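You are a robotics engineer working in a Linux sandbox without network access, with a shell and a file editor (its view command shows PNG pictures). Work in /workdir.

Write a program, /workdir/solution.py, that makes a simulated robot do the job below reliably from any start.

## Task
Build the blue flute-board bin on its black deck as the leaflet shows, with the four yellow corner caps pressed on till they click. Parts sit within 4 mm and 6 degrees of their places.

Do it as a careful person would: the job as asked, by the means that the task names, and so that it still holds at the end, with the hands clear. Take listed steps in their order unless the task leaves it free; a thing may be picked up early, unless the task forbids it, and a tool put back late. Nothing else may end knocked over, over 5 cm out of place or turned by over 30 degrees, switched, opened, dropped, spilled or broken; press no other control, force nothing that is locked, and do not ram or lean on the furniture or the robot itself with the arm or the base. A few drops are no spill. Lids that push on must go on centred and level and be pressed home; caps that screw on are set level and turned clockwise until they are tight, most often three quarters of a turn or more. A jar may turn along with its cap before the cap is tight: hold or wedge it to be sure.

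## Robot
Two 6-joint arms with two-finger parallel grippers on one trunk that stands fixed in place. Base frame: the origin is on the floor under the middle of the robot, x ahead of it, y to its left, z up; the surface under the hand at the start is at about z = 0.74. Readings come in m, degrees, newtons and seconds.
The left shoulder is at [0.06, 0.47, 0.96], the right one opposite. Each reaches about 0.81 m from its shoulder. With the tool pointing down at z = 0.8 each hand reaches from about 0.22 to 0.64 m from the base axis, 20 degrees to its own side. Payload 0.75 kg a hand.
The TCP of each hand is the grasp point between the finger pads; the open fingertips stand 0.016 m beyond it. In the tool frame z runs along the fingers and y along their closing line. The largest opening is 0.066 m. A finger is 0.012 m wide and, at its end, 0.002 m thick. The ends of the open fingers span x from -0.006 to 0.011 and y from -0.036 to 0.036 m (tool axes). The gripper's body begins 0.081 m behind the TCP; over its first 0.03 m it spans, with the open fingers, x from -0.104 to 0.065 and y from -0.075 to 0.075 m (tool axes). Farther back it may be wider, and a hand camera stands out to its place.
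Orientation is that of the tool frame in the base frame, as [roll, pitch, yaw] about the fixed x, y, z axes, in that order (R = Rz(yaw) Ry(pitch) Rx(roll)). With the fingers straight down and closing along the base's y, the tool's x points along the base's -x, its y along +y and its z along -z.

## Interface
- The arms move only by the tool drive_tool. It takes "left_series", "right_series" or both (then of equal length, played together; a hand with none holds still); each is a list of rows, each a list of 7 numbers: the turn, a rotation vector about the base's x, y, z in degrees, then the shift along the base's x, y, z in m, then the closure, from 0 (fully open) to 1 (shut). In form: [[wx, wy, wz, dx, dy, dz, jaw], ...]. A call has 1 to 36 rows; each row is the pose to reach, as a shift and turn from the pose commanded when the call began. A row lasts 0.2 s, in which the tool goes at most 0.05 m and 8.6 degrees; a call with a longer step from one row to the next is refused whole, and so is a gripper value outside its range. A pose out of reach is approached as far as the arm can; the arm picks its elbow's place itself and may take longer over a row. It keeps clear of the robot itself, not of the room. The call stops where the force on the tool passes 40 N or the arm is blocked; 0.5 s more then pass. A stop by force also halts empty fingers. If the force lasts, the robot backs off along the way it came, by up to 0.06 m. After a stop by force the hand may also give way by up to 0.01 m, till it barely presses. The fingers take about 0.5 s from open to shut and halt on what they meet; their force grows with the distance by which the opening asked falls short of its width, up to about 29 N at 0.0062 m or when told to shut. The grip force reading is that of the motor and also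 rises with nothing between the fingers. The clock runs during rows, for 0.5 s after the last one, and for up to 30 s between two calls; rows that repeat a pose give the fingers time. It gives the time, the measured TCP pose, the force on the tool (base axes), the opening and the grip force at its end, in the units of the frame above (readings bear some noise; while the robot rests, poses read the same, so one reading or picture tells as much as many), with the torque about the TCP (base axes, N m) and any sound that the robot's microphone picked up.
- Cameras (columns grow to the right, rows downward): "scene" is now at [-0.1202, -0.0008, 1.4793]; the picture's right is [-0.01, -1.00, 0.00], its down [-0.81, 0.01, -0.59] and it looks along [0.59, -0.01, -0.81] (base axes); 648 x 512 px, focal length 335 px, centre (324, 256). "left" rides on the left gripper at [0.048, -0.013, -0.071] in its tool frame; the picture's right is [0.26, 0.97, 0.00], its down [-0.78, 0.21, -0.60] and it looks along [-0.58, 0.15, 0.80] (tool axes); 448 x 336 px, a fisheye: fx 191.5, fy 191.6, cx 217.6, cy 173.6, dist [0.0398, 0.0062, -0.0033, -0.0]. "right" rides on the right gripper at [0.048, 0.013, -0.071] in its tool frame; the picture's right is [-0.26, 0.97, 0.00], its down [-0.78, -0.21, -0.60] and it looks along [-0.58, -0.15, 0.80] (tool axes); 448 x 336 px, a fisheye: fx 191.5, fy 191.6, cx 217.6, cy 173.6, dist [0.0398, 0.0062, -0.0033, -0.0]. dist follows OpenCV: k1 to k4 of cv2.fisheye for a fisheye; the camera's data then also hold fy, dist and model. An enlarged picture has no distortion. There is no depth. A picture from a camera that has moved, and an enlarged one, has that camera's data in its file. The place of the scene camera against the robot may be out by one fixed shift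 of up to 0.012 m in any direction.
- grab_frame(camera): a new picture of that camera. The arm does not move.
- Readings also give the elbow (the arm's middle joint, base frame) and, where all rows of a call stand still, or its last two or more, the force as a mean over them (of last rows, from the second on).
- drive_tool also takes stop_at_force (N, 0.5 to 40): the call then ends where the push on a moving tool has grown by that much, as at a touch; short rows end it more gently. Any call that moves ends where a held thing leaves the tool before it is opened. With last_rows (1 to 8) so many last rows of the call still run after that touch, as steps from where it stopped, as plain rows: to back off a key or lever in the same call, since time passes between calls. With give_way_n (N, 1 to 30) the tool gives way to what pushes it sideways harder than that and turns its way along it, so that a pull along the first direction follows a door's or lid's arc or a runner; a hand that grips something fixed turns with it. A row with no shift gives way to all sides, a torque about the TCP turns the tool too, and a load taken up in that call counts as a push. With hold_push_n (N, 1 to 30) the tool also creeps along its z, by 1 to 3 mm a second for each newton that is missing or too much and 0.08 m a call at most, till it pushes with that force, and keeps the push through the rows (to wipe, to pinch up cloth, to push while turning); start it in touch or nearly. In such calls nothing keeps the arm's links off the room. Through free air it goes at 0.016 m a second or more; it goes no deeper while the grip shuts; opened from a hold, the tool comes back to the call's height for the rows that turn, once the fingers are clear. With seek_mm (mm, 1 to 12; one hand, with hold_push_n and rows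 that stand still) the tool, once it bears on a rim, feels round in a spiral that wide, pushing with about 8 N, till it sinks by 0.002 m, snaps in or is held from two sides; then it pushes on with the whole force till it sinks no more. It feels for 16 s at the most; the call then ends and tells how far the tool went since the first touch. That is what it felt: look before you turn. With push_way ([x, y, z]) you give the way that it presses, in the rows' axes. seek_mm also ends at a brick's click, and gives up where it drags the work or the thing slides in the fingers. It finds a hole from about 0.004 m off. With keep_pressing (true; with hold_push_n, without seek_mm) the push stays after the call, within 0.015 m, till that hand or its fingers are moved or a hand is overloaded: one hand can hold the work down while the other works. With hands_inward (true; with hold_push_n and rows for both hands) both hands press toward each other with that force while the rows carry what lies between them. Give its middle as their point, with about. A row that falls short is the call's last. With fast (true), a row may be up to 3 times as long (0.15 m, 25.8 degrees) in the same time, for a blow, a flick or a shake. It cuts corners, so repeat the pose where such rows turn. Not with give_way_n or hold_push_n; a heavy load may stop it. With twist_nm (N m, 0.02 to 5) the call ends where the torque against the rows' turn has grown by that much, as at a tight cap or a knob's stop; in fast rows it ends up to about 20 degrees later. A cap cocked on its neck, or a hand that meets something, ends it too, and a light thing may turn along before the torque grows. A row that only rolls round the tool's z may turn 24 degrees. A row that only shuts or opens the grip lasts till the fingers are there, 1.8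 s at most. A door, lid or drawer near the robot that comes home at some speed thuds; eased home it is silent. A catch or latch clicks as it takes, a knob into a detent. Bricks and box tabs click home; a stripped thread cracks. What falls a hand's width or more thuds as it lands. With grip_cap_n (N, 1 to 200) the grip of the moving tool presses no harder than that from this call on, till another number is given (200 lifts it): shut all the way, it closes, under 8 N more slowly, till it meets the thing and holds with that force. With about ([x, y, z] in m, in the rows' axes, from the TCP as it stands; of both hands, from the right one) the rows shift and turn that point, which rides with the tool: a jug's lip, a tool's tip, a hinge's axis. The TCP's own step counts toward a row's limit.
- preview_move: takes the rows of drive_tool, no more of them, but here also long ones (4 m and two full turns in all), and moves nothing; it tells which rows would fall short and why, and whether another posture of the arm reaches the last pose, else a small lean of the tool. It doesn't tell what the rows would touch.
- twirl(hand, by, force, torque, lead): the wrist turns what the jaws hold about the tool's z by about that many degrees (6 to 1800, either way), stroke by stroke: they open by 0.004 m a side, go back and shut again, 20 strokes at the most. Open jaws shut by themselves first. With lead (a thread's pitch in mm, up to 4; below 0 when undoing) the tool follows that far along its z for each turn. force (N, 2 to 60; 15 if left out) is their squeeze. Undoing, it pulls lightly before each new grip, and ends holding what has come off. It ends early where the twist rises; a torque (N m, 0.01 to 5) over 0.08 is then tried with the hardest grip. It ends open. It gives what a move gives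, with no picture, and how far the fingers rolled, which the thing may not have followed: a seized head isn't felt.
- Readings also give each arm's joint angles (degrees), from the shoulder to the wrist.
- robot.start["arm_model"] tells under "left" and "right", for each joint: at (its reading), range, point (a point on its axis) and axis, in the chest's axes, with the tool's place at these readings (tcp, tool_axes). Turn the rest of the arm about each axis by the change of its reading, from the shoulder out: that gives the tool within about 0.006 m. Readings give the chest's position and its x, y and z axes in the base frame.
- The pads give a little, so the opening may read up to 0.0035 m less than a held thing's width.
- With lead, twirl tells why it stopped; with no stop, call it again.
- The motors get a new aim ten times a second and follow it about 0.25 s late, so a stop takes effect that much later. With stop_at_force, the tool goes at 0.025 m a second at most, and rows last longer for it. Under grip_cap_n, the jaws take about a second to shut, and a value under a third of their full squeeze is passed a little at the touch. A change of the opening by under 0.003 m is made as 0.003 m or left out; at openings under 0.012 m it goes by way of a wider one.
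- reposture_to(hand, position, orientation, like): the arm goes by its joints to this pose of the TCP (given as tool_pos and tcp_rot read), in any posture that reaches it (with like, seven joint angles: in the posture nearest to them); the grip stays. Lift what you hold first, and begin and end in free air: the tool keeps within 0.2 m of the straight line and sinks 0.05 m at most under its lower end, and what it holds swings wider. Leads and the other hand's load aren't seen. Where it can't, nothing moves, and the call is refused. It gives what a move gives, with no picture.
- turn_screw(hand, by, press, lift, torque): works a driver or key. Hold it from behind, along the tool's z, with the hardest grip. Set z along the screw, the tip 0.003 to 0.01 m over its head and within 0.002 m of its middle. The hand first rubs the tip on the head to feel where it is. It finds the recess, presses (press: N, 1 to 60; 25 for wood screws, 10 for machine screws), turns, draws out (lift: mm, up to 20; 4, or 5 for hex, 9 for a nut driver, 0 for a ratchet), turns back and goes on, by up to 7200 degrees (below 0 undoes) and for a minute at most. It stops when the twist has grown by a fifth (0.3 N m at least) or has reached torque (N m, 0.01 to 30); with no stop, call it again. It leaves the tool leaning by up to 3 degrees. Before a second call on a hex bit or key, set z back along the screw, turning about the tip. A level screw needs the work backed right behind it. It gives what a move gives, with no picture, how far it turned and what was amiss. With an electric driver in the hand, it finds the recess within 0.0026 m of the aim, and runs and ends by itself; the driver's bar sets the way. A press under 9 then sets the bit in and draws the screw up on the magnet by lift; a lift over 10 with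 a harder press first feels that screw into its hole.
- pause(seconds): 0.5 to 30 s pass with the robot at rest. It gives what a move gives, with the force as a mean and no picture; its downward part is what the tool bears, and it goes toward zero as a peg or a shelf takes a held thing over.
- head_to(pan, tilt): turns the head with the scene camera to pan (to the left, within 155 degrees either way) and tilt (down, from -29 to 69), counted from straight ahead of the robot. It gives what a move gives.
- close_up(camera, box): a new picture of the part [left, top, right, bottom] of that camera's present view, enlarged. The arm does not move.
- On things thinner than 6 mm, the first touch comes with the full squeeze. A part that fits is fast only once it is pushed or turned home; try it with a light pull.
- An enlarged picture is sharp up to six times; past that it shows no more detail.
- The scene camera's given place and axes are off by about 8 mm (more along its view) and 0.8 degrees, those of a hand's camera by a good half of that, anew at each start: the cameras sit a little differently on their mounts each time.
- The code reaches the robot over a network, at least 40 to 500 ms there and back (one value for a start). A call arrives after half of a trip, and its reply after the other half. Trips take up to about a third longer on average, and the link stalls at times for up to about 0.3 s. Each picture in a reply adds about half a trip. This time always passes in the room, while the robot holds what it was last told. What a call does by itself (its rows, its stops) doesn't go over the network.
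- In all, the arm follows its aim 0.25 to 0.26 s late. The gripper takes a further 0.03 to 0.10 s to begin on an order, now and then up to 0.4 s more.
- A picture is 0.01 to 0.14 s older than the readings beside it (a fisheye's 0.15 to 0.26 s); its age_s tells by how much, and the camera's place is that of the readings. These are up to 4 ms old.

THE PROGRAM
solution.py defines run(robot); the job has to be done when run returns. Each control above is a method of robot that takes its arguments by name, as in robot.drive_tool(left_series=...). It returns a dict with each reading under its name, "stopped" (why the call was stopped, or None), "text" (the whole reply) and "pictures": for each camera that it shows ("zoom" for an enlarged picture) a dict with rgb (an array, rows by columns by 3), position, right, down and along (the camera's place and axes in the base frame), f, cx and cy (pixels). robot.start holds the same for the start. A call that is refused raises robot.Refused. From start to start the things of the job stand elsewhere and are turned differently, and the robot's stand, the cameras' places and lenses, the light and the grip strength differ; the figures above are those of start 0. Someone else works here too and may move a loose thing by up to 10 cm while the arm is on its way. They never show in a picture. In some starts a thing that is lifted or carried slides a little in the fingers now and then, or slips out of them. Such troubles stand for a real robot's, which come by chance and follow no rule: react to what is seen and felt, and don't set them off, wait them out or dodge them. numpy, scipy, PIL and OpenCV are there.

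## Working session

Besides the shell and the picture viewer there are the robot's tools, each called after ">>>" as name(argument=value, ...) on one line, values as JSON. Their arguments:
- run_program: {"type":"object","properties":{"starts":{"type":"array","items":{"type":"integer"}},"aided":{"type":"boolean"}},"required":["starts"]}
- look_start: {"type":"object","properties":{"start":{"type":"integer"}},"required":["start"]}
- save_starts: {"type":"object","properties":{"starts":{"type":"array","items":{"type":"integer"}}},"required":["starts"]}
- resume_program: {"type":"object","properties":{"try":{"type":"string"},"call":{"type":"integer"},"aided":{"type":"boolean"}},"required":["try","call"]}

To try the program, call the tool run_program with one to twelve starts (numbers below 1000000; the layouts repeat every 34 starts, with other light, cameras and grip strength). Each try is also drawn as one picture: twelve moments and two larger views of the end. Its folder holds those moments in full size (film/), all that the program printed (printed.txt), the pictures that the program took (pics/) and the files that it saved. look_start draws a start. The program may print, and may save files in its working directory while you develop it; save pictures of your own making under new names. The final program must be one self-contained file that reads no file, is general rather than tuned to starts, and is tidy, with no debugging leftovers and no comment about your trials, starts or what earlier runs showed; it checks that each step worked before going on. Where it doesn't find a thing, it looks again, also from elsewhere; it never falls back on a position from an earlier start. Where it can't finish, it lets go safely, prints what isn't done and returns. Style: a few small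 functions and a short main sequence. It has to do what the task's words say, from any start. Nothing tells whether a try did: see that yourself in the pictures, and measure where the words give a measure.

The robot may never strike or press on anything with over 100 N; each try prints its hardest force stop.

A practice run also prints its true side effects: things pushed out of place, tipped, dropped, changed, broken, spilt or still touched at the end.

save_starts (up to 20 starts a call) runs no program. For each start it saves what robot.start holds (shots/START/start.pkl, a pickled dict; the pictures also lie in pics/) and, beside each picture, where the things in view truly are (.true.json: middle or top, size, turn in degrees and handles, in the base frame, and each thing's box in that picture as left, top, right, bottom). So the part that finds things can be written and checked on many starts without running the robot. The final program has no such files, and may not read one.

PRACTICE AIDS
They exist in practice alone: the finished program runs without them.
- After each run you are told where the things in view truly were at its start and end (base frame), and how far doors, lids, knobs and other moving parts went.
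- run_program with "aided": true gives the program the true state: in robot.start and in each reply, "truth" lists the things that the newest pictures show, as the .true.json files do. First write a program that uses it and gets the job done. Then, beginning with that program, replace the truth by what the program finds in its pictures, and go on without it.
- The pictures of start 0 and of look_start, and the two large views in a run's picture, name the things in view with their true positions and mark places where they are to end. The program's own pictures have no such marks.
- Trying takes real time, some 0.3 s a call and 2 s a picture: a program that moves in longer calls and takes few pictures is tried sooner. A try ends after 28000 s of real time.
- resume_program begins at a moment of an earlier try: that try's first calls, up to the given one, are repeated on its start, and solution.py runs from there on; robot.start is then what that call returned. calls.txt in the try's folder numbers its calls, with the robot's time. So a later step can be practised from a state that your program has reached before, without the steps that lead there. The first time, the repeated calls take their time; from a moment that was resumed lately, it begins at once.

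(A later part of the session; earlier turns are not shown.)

```bash
cd /workdir; cat src/b_vision.py; cat dbg.py; cat res.sh; cat build.sh
```

```text
# ---------------------------------------------------------------- fitting shapes to pictures

ALIKE = ('black', 'grey', 'finger'), ('blue',), ('yellow',), ('brown',)
TABLE_COLOUR = np.array([180.0, 148.0, 104.0])
SEEN, WELL_SEEN = 0.42, 0.6  # shares of a thing's edges that match the pictures


def ramp(value, zero, one):
    return np.clip((value - zero) / (one - zero), 0, 1)


def colour_masks(rgb):
    """How much each pixel of a picture, balanced on the table's colour, looks like each colour, from 0 to 1."""
    red, green, blue = cv2.split(cv2.GaussianBlur(rgb.astype(np.float32), (0, 0), 1) + 6)
    warmth, redness = np.log(red / blue), np.log(red / green)
    glare = ramp(np.log(green / blue), 0.48, 0.62) * ramp(green, 160, 190)  # yellow whose red is overexposed
    neutral = ramp(warmth, 0.4, 0.25) * ramp(warmth, -0.5, -0.3)
    wood = ramp(warmth, 0.35, 0.47) * ramp(warmth, 1.15, 0.95) * (1 - glare)
    dark_wood = ramp(redness, 0.21, 0.27) * ramp(green, 110, 90)
    return {'black': neutral * ramp(green, 130, 100), 'grey': neutral * ramp(green, 45, 65),
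            'blue': ramp(warmth, -0.2, -0.5), 'yellow': np.maximum(ramp(warmth, 0.95, 1.3), glare),
            'finger': ramp(cv2.max(red, blue), 76, 51), 'brown': wood * dark_wood,
            'table': wood * (1 - dark_wood) * ramp(green, 55, 75) * ramp(redness, 0.34, 0.28)}


class Camera(Body):
    def __init__(self, name, first, parent=None):
        axes = np.array([first['right'], first['down'], first['along']]).T
        super().__init__(name, local=pose(first['position'] * 1000, Rotation.from_matrix(axes).as_rotvec(degrees=True)))
        self.ride_on(parent)
        self.first = Picture(self, first)
        pixels = self.first.project(box(range(300, 640, 10), range(-500, 500, 10), (TABLE,)))
        colours = sample(self.first.rgb, pixels[None, self.first.shows(pixels)])[0].astype(float) + 6
        warm = colours[colours[:, 0] > 1.25 * colours[:, 2]]
        self.gains = TABLE_COLOUR / np.median(warm if len(warm) > 50 else [TABLE_COLOUR], axis=0)


class Picture:
    def __init__(self, camera, data):
        self.camera, self.rgb, self.dist = camera, data['rgb'], data.get('dist')
        self.focal = np.array([data['f'], data.get('fy', data['f'])])
        self.centre = np.array([data['cx'], data['cy']]) - 0.5
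        self.size = np.array(self.rgb.shape[1::-1])
        self.tones = cv2.GaussianBlur(10 * np.sqrt(self.rgb.astype(np.float32) + 4), (0, 0), 0.7)
        self.masks = {}

    def project(self, points):
        q = apply(inv(self.camera.T), points)
        if self.dist is None:
            return q[..., :2] / np.maximum(q[..., 2:], 1) * self.focal + self.centre
        angle = np.arctan2(norm(q[..., :2], axis=-1, keepdims=True), q[..., 2:])
        return unit(q[..., :2]) * angle * np.polyval([*self.dist[::-1], 1], angle ** 2) * self.focal + self.centre

    def shows(self, pixels):
        inside = ((pixels > 4) & (pixels < self.size - 5)).all(-1)
        return inside if self.dist is None else inside & (norm(pixels - self.centre, axis=-1) < 0.47 * self.size[0])

    def mask(self, colour):
        self.masks = self.masks or colour_masks(self.rgb * self.camera.gains)
        return self.masks[colour]


def sample(image, pixels, how=cv2.INTER_LINEAR):
    pixels = pixels.astype(np.float32)
    return cv2.remap(image, pixels[..., 0], pixels[..., 1], how, borderMode=cv2.BORDER_REPLICATE)


def hidden_by(bodies, eye, points):
    hidden = np.zeros(len(points), bool)
    for body in bodies:
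        back = inv(body.T)
        hidden[~hidden] = body.shape.hides(apply(back, eye), apply(back, points[~hidden]))
    return hidden


class Edges:
    """The edge samples of some bodies that a picture should show; with `outline`, only those against another colour."""

    def __init__(self, picture, bodies, solids, outline=False):
        self.picture, self.bodies = picture, bodies
        eye = picture.camera.T[:3, 3]
        rows = [self.facing(body, eye, outline) for body in bodies]
        owner = np.concatenate([np.full(len(r), k) for k, r in enumerate(rows)])
        points, tangents, outward = np.concatenate(rows).transpose(1, 0, 2)
        keep = ~hidden_by(solids, eye, points)
        for alike in ALIKE if outline else ():
            mine = keep & np.array([body.colour in alike for body in bodies])[owner]
            behind = eye + 4 * (points[mine] + 2 * outward[mine] - eye)
            keep[mine] = ~hidden_by([s for s in solids if s.colour in alike], eye, behind)
        pixels, keep = picture.project(points), np.flatnonzero(keep)
        keep = keep[np.unique(pixels[keep] // 4 @ [1, 1000], return_index=True)[1]]  # edges that coincide count once
        self.owner, self.points, self.pixels = owner[keep], points[keep], pixels[keep]
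        self.along = unit(self.drift(tangents[keep]))
        self.normals = self.along[:, ::-1] * [1, -1]
        scale = (self.drift(outward[keep]) * self.normals).sum(1)
        self.normals, self.scale = self.normals * np.sign(scale)[:, None], abs(scale)

    def facing(self, body, eye, outline):
        """Places, directions and outward normals of the samples on the body's near side, some pixels apart."""
        shape, T = body.shape, body.T
        sight = apply(inv(T), eye) - shape.points
        front1, front2 = (sight * shape.face1).sum(1) > 0, (sight * shape.face2).sum(1) > 0
        crease = front1 & ((shape.face1 * shape.face2).sum(1) < 0.9)
        pixels = self.picture.project(apply(T, shape.points))
        spacing = norm(self.picture.project(apply(T, shape.points + shape.tangents)) - pixels, axis=1) * shape.spacing
        sparse = np.arange(len(pixels)) * 0.618034 % 1 < spacing / 5
        outward = unit(np.cross(sight, shape.tangents))
        outward *= np.sign((outward * (shape.face1 + shape.face2)).sum(1))[:, None]
        rows = np.stack([apply(T, shape.points), shape.tangents @ T[:3, :3].T, outward @ T[:3, :3].T], 1)
        wanted = (front1 ^ front2) & shape.has_colour if outline else (front1 ^ front2) | crease
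        return rows[wanted & sparse & self.picture.shows(pixels)]

    def drift(self, directions):
        """Pixels moved for each millimetre."""
        return (self.picture.project(self.points + 0.01 * directions) - self.pixels) * 100

    def across(self, offsets):
        return self.pixels[:, None] + self.normals[:, None] * offsets[..., None]

    def colouring(self, spots):
        values = np.zeros(spots.shape[:2])
        for k in np.unique(self.owner):
            values[self.owner == k] = sample(self.picture.mask(self.bodies[k].colour), spots[self.owner == k])
        return values

    def colour_ends(self, reach):
        """Pixel offsets, up to `reach` millimetres away, at which each body's colour ends, and how clearly."""
        offsets = np.clip(reach * self.scale / 24, 0.5, 4)[:, None] * np.arange(-28, 29)
        total = np.cumsum(self.colouring(self.across(offsets)), 1)
        drop = (2 * total[:, 4:-4] - total[:, :-8] - total[:, 8:]) / 4
        found, strength = peaks(drop, drop, (offsets[:, 4:-4] + offsets[:, 5:-3]) / 2)
        return found, ramp(strength, 0.2, 0.6)

    def contrasts(self, reach):
        """Pixel offsets, up to `reach` millimetres away, at which the picture has an edge, and how clearly.

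        Edges are placed by the cube of the tones, which goes about as the light does; else bright things would swell.
        """
        count = int(np.clip(2 * reach * np.median(self.scale), 8, 40))
        step = np.clip(reach * self.scale / count, 0.5, 3)[:, None]
        offsets = step * np.arange(-count, count + 1)
        lines = [self.across(offsets) + k * self.along[:, None] for k in (-2, 0, 2)]
        profile = sum(sample(self.picture.tones, line, cv2.INTER_CUBIC) for line in lines) / 3
        steps = (norm(values[:, 2:] - values[:, :-2], axis=2) for values in (profile ** 3, profile))
        found, strength = peaks(*steps, offsets[:, 1:-1])
        return found, ramp(strength / np.tanh(0.8 * step), 4, 16) * (0.5 + 0.5 * self.colouring(self.across(found - 2)))

    def slopes(self, free):
        """How the samples move across their edges with the six pose numbers of each free body."""
        slope = np.stack([(self.drift(axis) * self.normals).sum(1) for axis in np.eye(3)], 1)
        columns = []
        for body in free:
            T = body.T
            sign = np.array([b.rides_on(body) for b in self.bodies], float) - self.picture.camera.rides_on(body)
            push = slope * sign[self.owner, None]
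            columns += [push @ T[:3, :3], np.radians(np.cross(self.points - T[:3, 3], push)) @ T[:3, :3]]
        return np.hstack(columns)


def peaks(values, strengths, offsets):
    """The offsets and strengths of the four strongest peaks in each row of values."""
    crest = strengths * (values >= maximum_filter1d(values, 7))
    best = np.argsort(-crest[:, 1:-1] * (1.3 - abs(np.linspace(-1, 1, values.shape[1] - 2))))[:, :4] + 1
    before, top, after = (np.take_along_axis(values, best + k, 1) for k in (-1, 0, 1))
    fraction = np.clip((before - after) / np.minimum(before - 2 * top + after, -1e-6) / 2, -0.5, 0.5)
    return offsets[:, :1] + (best + fraction) * np.diff(offsets[:, :2]), np.take_along_axis(crest, best, 1)


def best_match(slopes, found, strength, blurs, now, starts):
    """Robust least squares from several starts, in units of the doubts; the best result and each sample's match."""
    x = starts
    for blur in blurs:
        misses = found - ((x - now) @ slopes.T)[..., None]
        match = strength / (1 + (misses / blur[..., None]) ** 2) ** 2
        pick = match.argmax(2)[..., None]
        miss, match = (np.take_along_axis(a, pick, 2)[..., 0] for a in (misses, match))
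        best = (match.sum(1) - (x ** 2).sum(1)).argmax()
        weighted = slopes.T * (match / blur ** 2 / 4)[:, None]
        x = x + np.linalg.solve(weighted @ slopes + np.eye(len(now)), weighted @ miss[..., None] - x[..., None])[..., 0]
    return x[best], (abs(miss[best]) < 0.8) & (match[best] > 0.08)


def fit(pictures, bodies, free, solids, reach=0):
    """Moves the free bodies till the edges of `bodies` lie on those in the pictures.

    `free` gives each one's doubt as six numbers (three shifts, three turns, in its own axes). With a `reach`,
    colours that far off are sought first. Returns for each body how many of its edge samples match, of how many.
    """
    first, doubts = [body.local for body in free], np.concatenate(list(free.values())).astype(float)
    x, hits, owner, random = np.zeros(len(doubts)), np.zeros(0), np.zeros(0), np.random.default_rng(0)
    by_colour = [(True, reach * part, 12) for part in (1, 0.6, 0.3) if reach]
    for outline, span, count in by_colour + [(False, 9, 16), (False, 9, 24), (False, 3, 12), (False, 0, 1)]:
        views = [edges for edges in (Edges(p, bodies, solids, outline) for p in pictures) if len(edges.owner)]
        if not views:
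            continue
        columns = [(e.slopes(free) * doubts, e.scale, e.owner, *(e.colour_ends(span) if outline else e.contrasts(span)))
                   for e in views]
        slopes, scale, owner, found, strength = (np.concatenate(column) for column in zip(*columns))
        widths = span * scale * np.linspace(1 if outline else 0.15, 1, count)[:, None]
        blurs = [np.hypot(part * widths, 2 if outline else 0.8) for part in (0.6, 0.4, 0.25, 0.12, 0.06, 0, 0)]
        coarse = slopes / (25 * scale[:, None] + 10)
        looseness = np.linalg.cholesky(inv(coarse.T @ coarse + np.eye(len(x))))
        starts = x + random.normal(size=(count, len(x))) @ looseness.T * np.linspace(0, 1.5, count)[:, None]
        x, hits = best_match(slopes, found, strength, blurs[:5] if outline else blurs, x, starts)
        for body, local, change in zip(free, first, (x * doubts).reshape(-1, 6)):
            body.local = local @ pose(change[:3], change[3:])
    return {body: (hits[owner == k].sum(), (owner == k).sum()) for k, body in enumerate(bodies)}


def share(matches, *bodies):
    hits, count = np.sum([matches[body] for body in bodies], 0)
    return hits / (count + 10)

"""development helpers: logging, overlays, recording of fits, truth"""
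import os,sys,time,pickle,io,numpy as np,cv2
np.set_printoptions(linewidth=200,suppress=True,precision=2)
LOG=[None]; N=[0]; P=[0]; CALLS=[0]; T0=time.time()
def log(*a):
    if LOG[0] is None: LOG[0]=open('log.txt','a',buffering=1)
    print('[%d %ds]'%(CALLS[0],time.time()-T0),*a,file=LOG[0])
def overlay(S,pic,bodies,solids,scale=1.5):
    im=cv2.resize(pic.rgb,None,fx=scale,fy=scale,interpolation=cv2.INTER_CUBIC); im=(255*(im/255.)**0.75).astype(np.uint8)
    e=S.Edges(pic,bodies,solids,False)
    if len(e.owner):
        f,s=e.contrasts(0); ok=((abs(f)<.8)&(s>.15)).any(1)
        for p,o in zip(e.pixels,ok): cv2.circle(im,tuple(((p+.5)*scale*16-8).astype(int)),13,(0,255,0) if o else (255,0,0),-1,cv2.LINE_AA,4)
    return im
def row(ims):
    H=max(i.shape[0] for i in ims); return np.hstack([np.pad(i,((0,H-i.shape[0]),(0,0),(0,0))) for i in ims])
def shapes(S):
    out={}
    for k,v in vars(S).items():
        if isinstance(v,S.Shape): out[k]=v
        elif isinstance(v,S.Kind): out[k+'.shape']=v.shape
    out['F0'],out['F1']=S.FINGERS
    return out
def dump(S,name,pictures,bodies,free,solids,reach):
    names={id(v):k for k,v in shapes(S).items()}; order=[]
    def ix(b):
        if b is None: return None
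        if not any(b is o for o in order): ix(b.parent); order.append(b)
        return [b is o for o in order].index(True)
    rec=dict(pictures=[(ix(p.camera),p.info) for p in pictures],bodies=[ix(b) for b in bodies],free=[(ix(b),d) for b,d in free.items()],solids=[ix(b) for b in solids],reach=reach)
    rec['tree']=[(b.name,names.get(id(b.shape)),b.colour,b.local,ix(b.parent),{k:v for k,v in vars(b).items() if k in ('gains',)}) for b in order]
    pickle.dump(rec,open(name,'wb'))
def load(S,name):
    rec=pickle.load(open(name,'rb')); sh=shapes(S); B=[]; run=os.path.dirname(os.path.dirname(name))
    for n,s,c,l,p,x in rec['tree']: b=S.Body(n,sh.get(s),c,l,None if p is None else B[p]); vars(b).update(x); B.append(b)
    files=sorted((f for f in os.listdir(run+'/pics') if f.endswith('.png') and not f.startswith('000_')),key=lambda f:int(f.split('_')[0]))
    pics=[S.Picture(B[c],dict(d,rgb=cv2.imread(os.path.join(run,'pics',d['file'] if isinstance(d['file'],str) else files[d['file']]))[...,::-1].copy())) for c,d in rec['pictures']]
    return pics,[B[k] for k in rec['bodies']],{B[k]:d for k,d in rec['free']},[B[k] for k in rec['solids']],rec['reach']
def delta(S,A,B): D=S.inv(A)@B; return np.r_[D[:3,3],S.turn_between(np.eye(4),D)]
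def hook(S,robot):
    f0=S.fit; p0=S.Picture.__init__; os.makedirs('ov',exist_ok=True)
    for k,d in robot.start.get('pictures',{}).items(): d['file']='000_%s.png'%k
    def init(self,camera,data): p0(self,camera,data); self.info={k:v for k,v in data.items() if k!='rgb'}
    S.Picture.__init__=init
    def fit(pictures,bodies,free,solids,reach=0):
        name='%03d'%N[0]; N[0]+=1; dump(S,'ov/%s.pkl'%name,pictures,bodies,free,solids,reach)
        before={b:b.local for b in free}; t=time.time(); r=f0(pictures,bodies,free,solids,reach); t=time.time()-t
        short=lambda b:b.name.split()[-1]
        if not(len(bodies)==1 and list(free)==list(bodies)): log('fit#%s %.1fs'%(name,t),' '.join('%s=%.2f'%(short(b)[:2],S.share(r,b)) for b in r),'|',' '.join('%s[%s]'%(short(b),' '.join('%.1f'%v for v in delta(S,before[b],b.local))) for b in free if abs(delta(S,before[b],b.local)).max()>0.7))
        return r
    S.fit=fit
    class R:
        start=robot.start; Refused=robot.Refused; truth=None
        def __getattr__(s,k):
            def call(**a):
                CALLS[0]+=1; o=getattr(robot,k)(**a)
                for c,d in (o.get('pictures') or {}).items(): d['file']=P[0]; P[0]+=1
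                if o.get('truth'): R.truth=o['truth']
                if k in ('drive_tool','reposture_to'):
                    known=('stops so far','t:','left_','right_','left joints','right joints','chest','head')
                    extra=[l[:150] for l in o['text'].split('\n') if not l.startswith(known)]
                    if extra: log('  says',extra)
                return o
            return call
    return R()
def named(S):
    out=shapes(S); out.update({k:v for k,v in vars(S).items() if isinstance(v,S.Kind)}); return out
def keep(S,rig):
    names={id(v):k for k,v in named(S).items()}; names[id(rig.robot)]='robot'
    class Pk(pickle.Pickler):
        def persistent_id(s,o): return names.get(id(o))
    for c in (rig.scene,rig.left.camera,rig.right.camera): c.first.masks={}
    Pk(open('state_%d.pkl'%CALLS[0],'wb')).dump(rig); log('SURVEY')
def resume(S,robot,run,call):
    import glob
    robot=hook(S,robot); CALLS[0]=call; names=named(S); names['robot']=robot
    class Un(pickle.Unpickler):
        def persistent_load(s,k): return names[k]
    rig=Un(open(glob.glob('/workdir/runs/%s*/state_%d.pkl'%(run,call))[0],'rb')).load()
    if not hasattr(rig,'platform'): rig.platform=S.Body('platform',S.PLATFORM,'black')
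    for a in rig.arms: a.learnt=np.zeros((2,6)) if a.learnt.ndim==1 else a.learnt; a.solids=sorted(a.solids,key=lambda b:b.name!='link')
    rig.failed=getattr(rig,'failed',[]); rig.begun=True
    if not hasattr(rig,'ground'): rig.ground=(abs(S.MAP_POINTS[...,0]-350)<200)&(rig.floor.mean(1,keepdims=True)>.1)|rig.floor; rig.platform.local=np.eye(4)
    return robot,rig
#!/bin/sh
if [ -n "$1" ]; then printf "import sys\nsys.path.insert(0,'/workdir')\nimport trace_run\ndef run(robot): trace_run.run(robot,resume=('$1',$2))\n" > solution.py
else printf "import sys\nsys.path.insert(0,'/workdir')\nfrom trace_run import run\n" > solution.py; fi
cat src/*.py | python -c "import sys,re; sys.stdout.write(re.sub(r'\n{4,}','\n\n\n',sys.stdin.read()))" > sol.py
```

```bash
cd /workdir; cat src/c_arms.py; cat src/i_main.py; cat t50.py; cat t49.py
```

```text
# ---------------------------------------------------------------- arms

UPPER_ARM, FOREARM, HAND = 305.8, 300.0, 199.7
SAG = np.array([0, -1.52, -0.38, 0, -0.05, 0])  # the lead that each joint needs against the arm's weight
FRICTION = np.array([0.14, 1.22, 0.32, 0.18, 0.23, 0.18])  # and against its friction
STIFFNESS = np.array([5.2, 5.2, 5.2, 2, 2, 2])  # N m for each degree
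STRETCH = 597.0  # from shoulder to wrist
FOLD = np.array([0, -1, 1.85, 0, -0.85, 0])  # draws the hand in at the same height
OPENING, CEILING = 66.0, TABLE + 150


def grip_pose(towards=0.0, lean=0.0):
    """Fingers down with the camera behind them as seen along the heading `towards`, leaning ahead by `lean`."""
    return spin(z=towards) @ spin(y=180 - lean)


class Arm:
    def __init__(self, rig, side):
        self.rig, self.side = rig, side
        self.shoulder = 1000 * (np.array(rig.reply['chest position']) + rig.reply['arm_model'][side]['point'][1])
        self.error, self.closure = np.eye(4), 0.0
        self.learnt, self.command, self.anchored = np.zeros((2, 6)), None, False
        self.hand = Body(side + ' hand', GRIPPER, 'black')
        self.grip = Body('grip', parent=self.hand)
        self.fingers = [Body('finger', shape, 'finger', parent=self.hand) for shape in FINGERS]
        self.links = [Body('link', LINK, 'black'), Body('link', LINK, 'black')]
        self.update(rig.reply)
        self.camera = Camera(side, rig.reply['pictures'][side], self.hand)
        self.solids = [*self.links, self.hand, *self.fingers, Body('camera', HAND_CAMERA, 'black', parent=self.camera)]

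    def update(self, reply):
        turn = Rotation.from_euler('xyz', reply[self.side + '_tcp_rot'], degrees=True).as_rotvec(degrees=True)
        self.reading = pose(1000 * np.array(reply[self.side + '_tool_pos']), turn)
        self.joints = self.inverse(self.reading)
        self.opening = 1000 * reply[self.side + '_opening']
        self.force = np.array(reply[self.side + '_ft_force'])
        self.hand.local = self.corrected(self.reading, self.error)
        for finger, side in zip(self.fingers, (1, -1)):
            finger.local = shift(y=side * self.opening / 2)
        self.links[0].local, self.links[1].local = self.forward(self.joints)[:2]

    def forward(self, q):
        """Poses of the upper arm, the forearm and the tool."""
        turns = spin(y=q * [0, 1, 1, 0, 1, 0], z=q * [1, 0, 0, 1, 0, 1])
        upper = placed(turns[0] @ turns[1], self.shoulder)
        fore = placed(upper @ turns[2], apply(upper, (0, 0, UPPER_ARM)))
        wrist = placed(fore @ turns[3] @ turns[4] @ turns[5], apply(fore, (0, 0, FOREARM)))
        return upper, fore, placed(wrist, apply(wrist, (0, 0, HAND)))

    def wrist(self, T):
        return T[..., :3, 3] - HAND * T[..., :3, 2] - self.shoulder

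    def inverse(self, T):
        wrist = self.wrist(T)
        span = norm(wrist, axis=-1)
        bend = 180 - corner_angle(UPPER_ARM, FOREARM, span)
        rise = arccos(wrist[..., 2] / span) - corner_angle(UPPER_ARM, span, FOREARM)
        R = spin(y=-rise - bend) @ spin(z=-heading(wrist)) @ T
        roll, pitch, twist = heading(R[..., 2]), arccos(R[..., 2, 2]), heading(R[..., 2, :2] * [-1, 1])
        return stack(heading(wrist), rise, bend, roll, pitch, twist)

    def own_axes(self, T):
        return pose(T[..., :3, 3], stack(0, 0, heading(T[..., :3, 3] - self.shoulder)))

    def corrected(self, T, error):
        """Applies an error of the readings, which is kept in axes that turn with the arm."""
        axes = self.own_axes(T)
        return axes @ error @ inv(axes) @ T

    def learn(self):
        """Keeps the difference between the hand's fitted pose and the present reading."""
        axes = self.own_axes(self.reading)
        self.error = inv(axes) @ self.hand.local @ inv(self.reading) @ axes

    def joints_for(self, T):
        """Joint angles that put the hand at T, leaning it where the arm is too short."""
        aim = self.corrected(T, inv(self.error))
        aim = aim @ inv(self.corrected(aim, self.error)) @ T
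        out = aim[:3, 3] - self.shoulder
        lean = arccos(aim[:3, 2] @ unit(out)) - corner_angle(HAND, norm(out), STRETCH)
        return self.inverse(placed(pose(turn=unit(np.cross(aim[:3, 2], out)) * max(lean, 0)) @ aim, aim[:3, 3]))

    def line(self, T, speed):
        """Joint angles, row by row, that take the tool straight to T."""
        start, end = self.joints, self.joints_for(T)
        steps = [self.forward(q)[2] for q in np.linspace(start, end, 9)]
        a, b = steps[0][:3, 3], steps[-1][:3, 3]
        turn = 8 * max(norm(turn_between(A, B)) for A, B in zip(steps, steps[1:]))
        count = int(max(norm(b - a) / speed, turn / min(6.5, speed / 2))) + 1
        return [self.inverse(placed(self.forward(start + (end - start) * t)[2], a + (b - a) * t))
                for t in np.linspace(0, 1, count + 1)[1:]]

    def load_at(self, T):
        """The corners of the hand and of what it holds, with the hand at T."""
        return apply(T @ inv(self.hand.T), corners_of(*self.solids[2:], *self.rig.on(self.grip)))

    def clear(self, T):
        """T, raised so that the hand and what it holds pass over everything on the table."""
        return shift(z=max(0, CEILING - self.load_at(T)[:, 2].min())) @ T

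    def swing(self, T):
        """Joint angles, row by row, that turn evenly to T.

        The shoulder lifts where the hand would dip, and the arm folds if it would sweep what stands at the back.
        """
        end, room, tried = self.joints_for(T), grown(self.rig.room * (MAP_POINTS[..., 0] > 500), 30), []
        count = int(norm((end - self.joints) * [2, 2, 1.5, 1, 1, 1]) / 9) + 2
        for fold in range(0, min(25, count), 6):
            path = np.linspace(self.joints, end, count) + np.outer(np.sin(np.linspace(0, np.pi, count)), fold * FOLD)
            rubbing = 0
            for q in path:
                tool = self.corrected(self.forward(q)[2], self.error)
                q[1] -= np.degrees((self.clear(tool) - tool)[2, 3] / norm(tool[:3, 3] - self.shoulder))
                points = self.load_at(self.clear(tool))
                rubbing += max(0, (TABLE + read(room, points) - points[:, 2]).max())
            tried.append((rubbing + fold, fold, path[1:]))
        return min(tried)[2]

    def trail(self, q, way):
        """By how much each joint stays behind its command as it turns that way."""
        weight = np.ones(6)
        weight[1] = (UPPER_ARM * np.sin(np.radians(q[1])) + FOREARM * np.sin(np.radians(q[1] + q[2]))) / 500
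        return (SAG + way * FRICTION) * weight + self.learnt[0] + way * self.learnt[1]

    def play(self, commands, free=False):
        """Commands one set of joint angles after the other; tells whether all were played."""
        for first in range(0, len(commands), 30):
            poses = [self.forward(q)[2] for q in commands[first:first + 30]]
            rows = [[*turn_between(self.command, T), *(T - self.command)[:3, 3] / 1000, self.closure] for T in poses]
            reply = self.rig.drive(**{self.side + '_series': rows + rows[-1:]}, fast=True)
            self.command = poses[-1]
            if reply['stopped'] or 'out of reach' in reply['text']:
                self.command, self.anchored = self.forward(self.joints + SAG)[2], False
                if reply['stopped'] and (free or 'left the tool' in reply['text']):
                    raise Trouble(f'the {self.side} arm has stopped: {reply["stopped"]}')
                return False
        return True

    def follow(self, path, free=True):
        """Leads each joint along the path by what it trails; in `free` air it learns how much that is."""
        self.learnt *= self.anchored * np.exp(-norm((self.forward(path[-1])[2] - self.reading)[:3, 3]) / 300)
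        lead, last, way, commands = self.inverse(self.command) - self.joints, self.joints, np.zeros(6), []
        for q in path:
            moving = abs(q - last) > 0.04
            way, last = np.where(moving, np.sign(q - last), way), np.where(moving, q, last)
            commands.append(q + np.where(way, self.trail(q, way), lead))
        if self.play(commands, free) and free:
            self.learnt = np.clip(self.learnt + (path[-1] - self.joints) * [0.35 * abs(way), 0.25 * way], -1, 1)
        if free and norm((self.forward(path[-1])[2] - self.reading)[:3, 3]) > 40:
            raise Trouble(f'the {self.side} arm is held up')

    def move(self, T, speed=40, free=True):
        self.follow(self.line(T, speed), free)

    def press(self, force):
        """Pushes straight down with that force through the joints' springs, then eases off."""
        heights = np.array([self.forward(self.joints + step)[2][2, 3] for step in np.eye(7, 6) / 10])
        levers = np.degrees(heights[6] - heights[:6]) / 100
        lead = self.inverse(self.command) - self.joints
        slack = self.joints + self.trail(self.joints, np.clip(levers * 20, -1, 1))
        if self.play([slack + part * force * levers / STIFFNESS for part in (0.2, 0.4, 0.6, 0.8, 1, 1)]):
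            self.play([self.joints + lead])

    def anchor(self):
        """Commands the present pose outright, which is needed at the start and after a stop."""
        if not self.anchored:
            self.command = self.forward(self.joints + SAG)[2]
            angles = Rotation.from_matrix(self.command[:3, :3]).as_euler('xyz', degrees=True)
            self.rig.take(self.rig.robot.reposture_to(
                hand=self.side, position=list(self.command[:3, 3] / 1000), orientation=list(angles)))
            self.anchored = True

    def settle(self, T, within=1.5, tries=4):
        """Moves to T and corrects till the tool is that near it."""
        for _ in range(tries):
            self.move(T, 15)
            if norm(self.hand.T[:3, 3] - T[:3, 3]) < within and norm(turn_between(self.hand.T, T)) < 1:
                break

    def open_to(self, width):
        self.closure = float(np.clip(1 - width / OPENING, 0, 1))
        self.rig.drive(**{self.side + '_series': [[0, 0, 0, 0, 0, 0, self.closure]] * 2})


class Rig:
    """The robot with its cameras, and the things it knows of."""

    def __init__(self, robot):
        self.robot, self.reply, self.things = robot, robot.start, []
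        self.floor, self.ground, self.room = None, np.zeros(MAP_SHAPE, bool), np.zeros(MAP_SHAPE)
        self.begun, self.clicked, self.failed = False, False, []
        self.platform = Body('platform', PLATFORM, 'black')
        self.scene = Camera('scene', robot.start['pictures']['scene'])
        self.arms = self.left, self.right = Arm(self, 'left'), Arm(self, 'right')

    def take(self, reply):
        self.reply, self.clicked = reply, self.clicked or any(sound in reply['text'] for sound in ('click', 'snap'))
        for arm in self.arms:
            arm.update(reply)
        return reply

    def drive(self, **arguments):
        return self.take(self.robot.drive_tool(**arguments))

    def all(self, kind):
        return [thing for thing in self.things if thing.kind.proper is kind]

    def seated(self, kind):
        return [part for part in self.all(kind) if part.seat is not None]

    @property
    def deck(self):
        return self.all(DECK)[0]

    def holder(self, thing):
        return next((arm for arm in self.arms if thing.parent is arm.grip), None)

    def on(self, base):
        """The things that ride on the base, after the base itself."""
        return sorted((thing for thing in self.things if thing.rides_on(base)), key=lambda thing: thing is not base)

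    def loose(self):
        return [thing for thing in self.things if thing.kind.holds and not thing.parent]

    def solids(self):
        return [*self.things, self.platform, *self.left.solids, *self.right.solids]

    def picture(self, camera, points=None, margin=12):
        """A new picture: the whole view, or an enlargement round the points."""
        if points is None:
            return Picture(camera, self.robot.grab_frame(camera=camera.name)['pictures'][camera.name])
        size = camera.first.size
        pixels = np.clip(camera.first.project(points), 0, size)
        shape = size / size[0] if camera is self.scene else np.ones(2)
        half = shape * np.clip(((np.ptp(pixels, axis=0) / 2 + margin) / shape).max(), size[0] / 12, size[1] / 2 - 1)
        middle = np.clip((pixels.min(0) + pixels.max(0)) / 2, half, size - half)
        corners = [int(v) for v in (*(middle - half), *(middle + half))]
        return Picture(camera, self.robot.close_up(camera=camera.name, box=corners)['pictures']['zoom'])

    def fit(self, pictures, bodies, free, reach=0):
        matches = fit(pictures, bodies, free, self.solids(), reach)
        self.accept({})
        return matches

    def accept(self, poses):
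        """Gives the bodies these poses, and learns from the hands' poses how far their readings are out."""
        for body, local in poses.items():
            body.local = local
        for arm in self.arms:
            arm.learn()



# ---------------------------------------------------------------- the job

def open_seats(rig):
    """The kind of part that is next, and its seats that are still empty."""
    for kind, seats in STEPS:
        seats = [seat for seat in seats if all(norm((seat - part.seat)[:3, 3]) > 4 for part in rig.seated(kind))]
        if seats:
            return kind, seats
    return None, []


def put_away(rig, kinds):
    """Lays down what the hands hold of these kinds, and finds it anew as it then lies."""
    for part in [part for part in rig.things if rig.holder(part) and part.kind.proper in kinds]:
        rig.holder(part).grip.local = np.eye(4)
        way = way_aside(rig, part, rig.deck.T[None])
        if way:
            lay_down(way.arm, part, way.seat)
            rig.things.remove(part)
            take_stock(rig)


def advance(rig, kind, seats):
    """Sets one part, or moves the deck or a small part in its way so that one can be set."""
    put_away(rig, (CHANNEL, CAP))
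    ways = ways_to(rig, kind, seats)
    if not ways:
        rig.things = [thing for thing in rig.things if thing.parent or thing.kind.proper is not kind]
        look_around(rig)
        raise Trouble(f'no {kind.name} can be taken')
    way, cost = best_way(rig, ways, rig.deck.T)
    handle, path = best_drag(rig, ways) if not way or cost > min(way.cost for way in ways) + 1.5 else (None, None)
    if not handle:
        if not rig.holder(way.part):
            take(way)
        return insert(way.arm, way.part, way.seat) if way.part.kind is kind else turn_over(way.arm, way.part)
    for part in in_the_way(rig, path):
        aside = way_aside(rig, part, path)
        if aside and not rig.on(aside.arm.grip):
            take(aside)
            return lay_down(aside.arm, part, aside.seat)
    return drag(handle, path)


def back_off(rig):
    """After trouble, each hand keeps a part that it still holds and opens on anything else."""
    for arm in rig.arms:
        for part in rig.on(arm.grip):
            if arm.opening < part.kind.width - 3:
                rig.things.remove(part)
        if not rig.on(arm.grip):
            arm.open_to(arm.opening + 15 * (arm.closure == 1))


def take_stock(rig):
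    """Takes the hands out of the way and surveys the table; the first time, they seek what that does not show."""
    first = rig.floor is None
    for arm in rig.arms:
        park(arm)
    try:
        survey(rig)
    finally:
        if first:
            look_around(rig)
    return open_seats(rig)


def give_up(rig):
    """Sets down what the hands hold, takes them clear and tells what is left to do."""
    with suppress(Trouble, rig.robot.Refused):
        put_away(rig, [kind for kind, _ in STEPS])
        for arm in rig.arms:
            park(arm)
    left = {kind.name: len(seats) - len(rig.seated(kind)) for kind, seats in STEPS}
    print('Not finished. Still to be set:', ', '.join(f'{count} x {name}' for name, count in left.items() if count))


def run(robot):
    """Goes on step by step till no seat is empty, or till seven steps in a row have failed."""
    rig, troubles = Rig(robot), 0
    for arm in rig.arms:
        with suppress(Trouble, robot.Refused):
            calibrate(arm)
    for _ in range(80):
        try:
            kind, seats = take_stock(rig)
            if not seats:
                return print('The bin is built.')
            advance(rig, kind, seats)
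            troubles, rig.failed = 0, []
        except (Trouble, robot.Refused) as trouble:
            print('Trouble:', trouble)
            back_off(rig)
            troubles += 1
            if troubles == 7:
                break
    give_up(rig)
from t45 import *
F=sorted(glob.glob('runs/063_start13/state_*.pkl'),key=lambda f:int(f.split('_')[-1][:-4]))
for f in F[-3:-1]:
    rig=state(f); kind,seats=S.open_seats(rig); ways=S.ways_to(rig,kind,seats); w,c=S.best_way(rig,ways,rig.deck.T)
    print(f,w and (w.arm.side,w.part.T[:2,3],c),min(w.cost for w in ways)); h,p=S.best_drag(rig,ways); print(h and (h.part.name,p[0][:2,3],p[-1][:2,3]))
from off import *
import glob,os
rig,truth=load(33); P='runs/061_start33/pics/'
def data(n):
    f=glob.glob(P+'%03d_*.png'%n)[0]; d=json.load(open(f[:-4]+'.json')); d['rgb']=cv2.imread(f)[...,::-1].copy(); return d
Q=[]
class R:
    def close_up(s,**k): return {'pictures':{'zoom':data(Q.pop(0))}}
rig.robot=R()
for a in rig.arms:
    side=np.sign(a.shoulder[1]); T=placed(grip_pose(-20*side),(250,400*side,1130)); a.hand.local=a.reading=T; a.links[0].local,a.links[1].local=a.forward(a.inverse(T))[:2]
N=sorted(int(os.path.basename(f).split('_')[0]) for f in glob.glob(P+'*zoom.png'))[:4]; Q+=N; survey(rig); print([t.name for t in rig.things])
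rig.things=[t for t in rig.things if t.kind in (DECK,STAND,RACK,CAP) or (t.kind is CHANNEL and t.T[0,3]>400)]; rig.begun=True
rig.deck.local=on_table(383,190,-38)
for kind,seats in STEPS[:5]:
    for s in seats[:1] if kind is CHANNEL else seats:
        t=Thing(kind,s,rig.deck); t.seat=s; rig.things.append(t)
g=S.is_gone
def is_gone(rig,p,t,m): r=g(rig,p,t,m); print('  ',t.name,'%.2f'%m,r,end=';'); return r
S.is_gone=is_gone
Q+=[743,744,745]; survey(rig); print('\n',rig.deck.T[:3,3],open_seats(rig)[0].name)
ch=[t for t in rig.all(CHANNEL) if not t.parent][0]
ways=ways_to(rig,*open_seats(rig)); w,c=best_way(rig,ways,rig.deck.T); print('way',w and (w.arm.side,w.tilt,w.grasp[:3,3],c),min(w.cost for w in ways))
h,path=best_drag(rig,ways); print('drag',h and (h.arm.side,h.part.name,path[-1][:2,3],heading(path[-1][:3,0])))
ch.parent=rig.deck; ch.local=ch.seat=STEPS[4][1][1]
Q+=[806,807,808]; survey(rig); print('\n',rig.deck.T[:3,3],open_seats(rig)[0].name)
```

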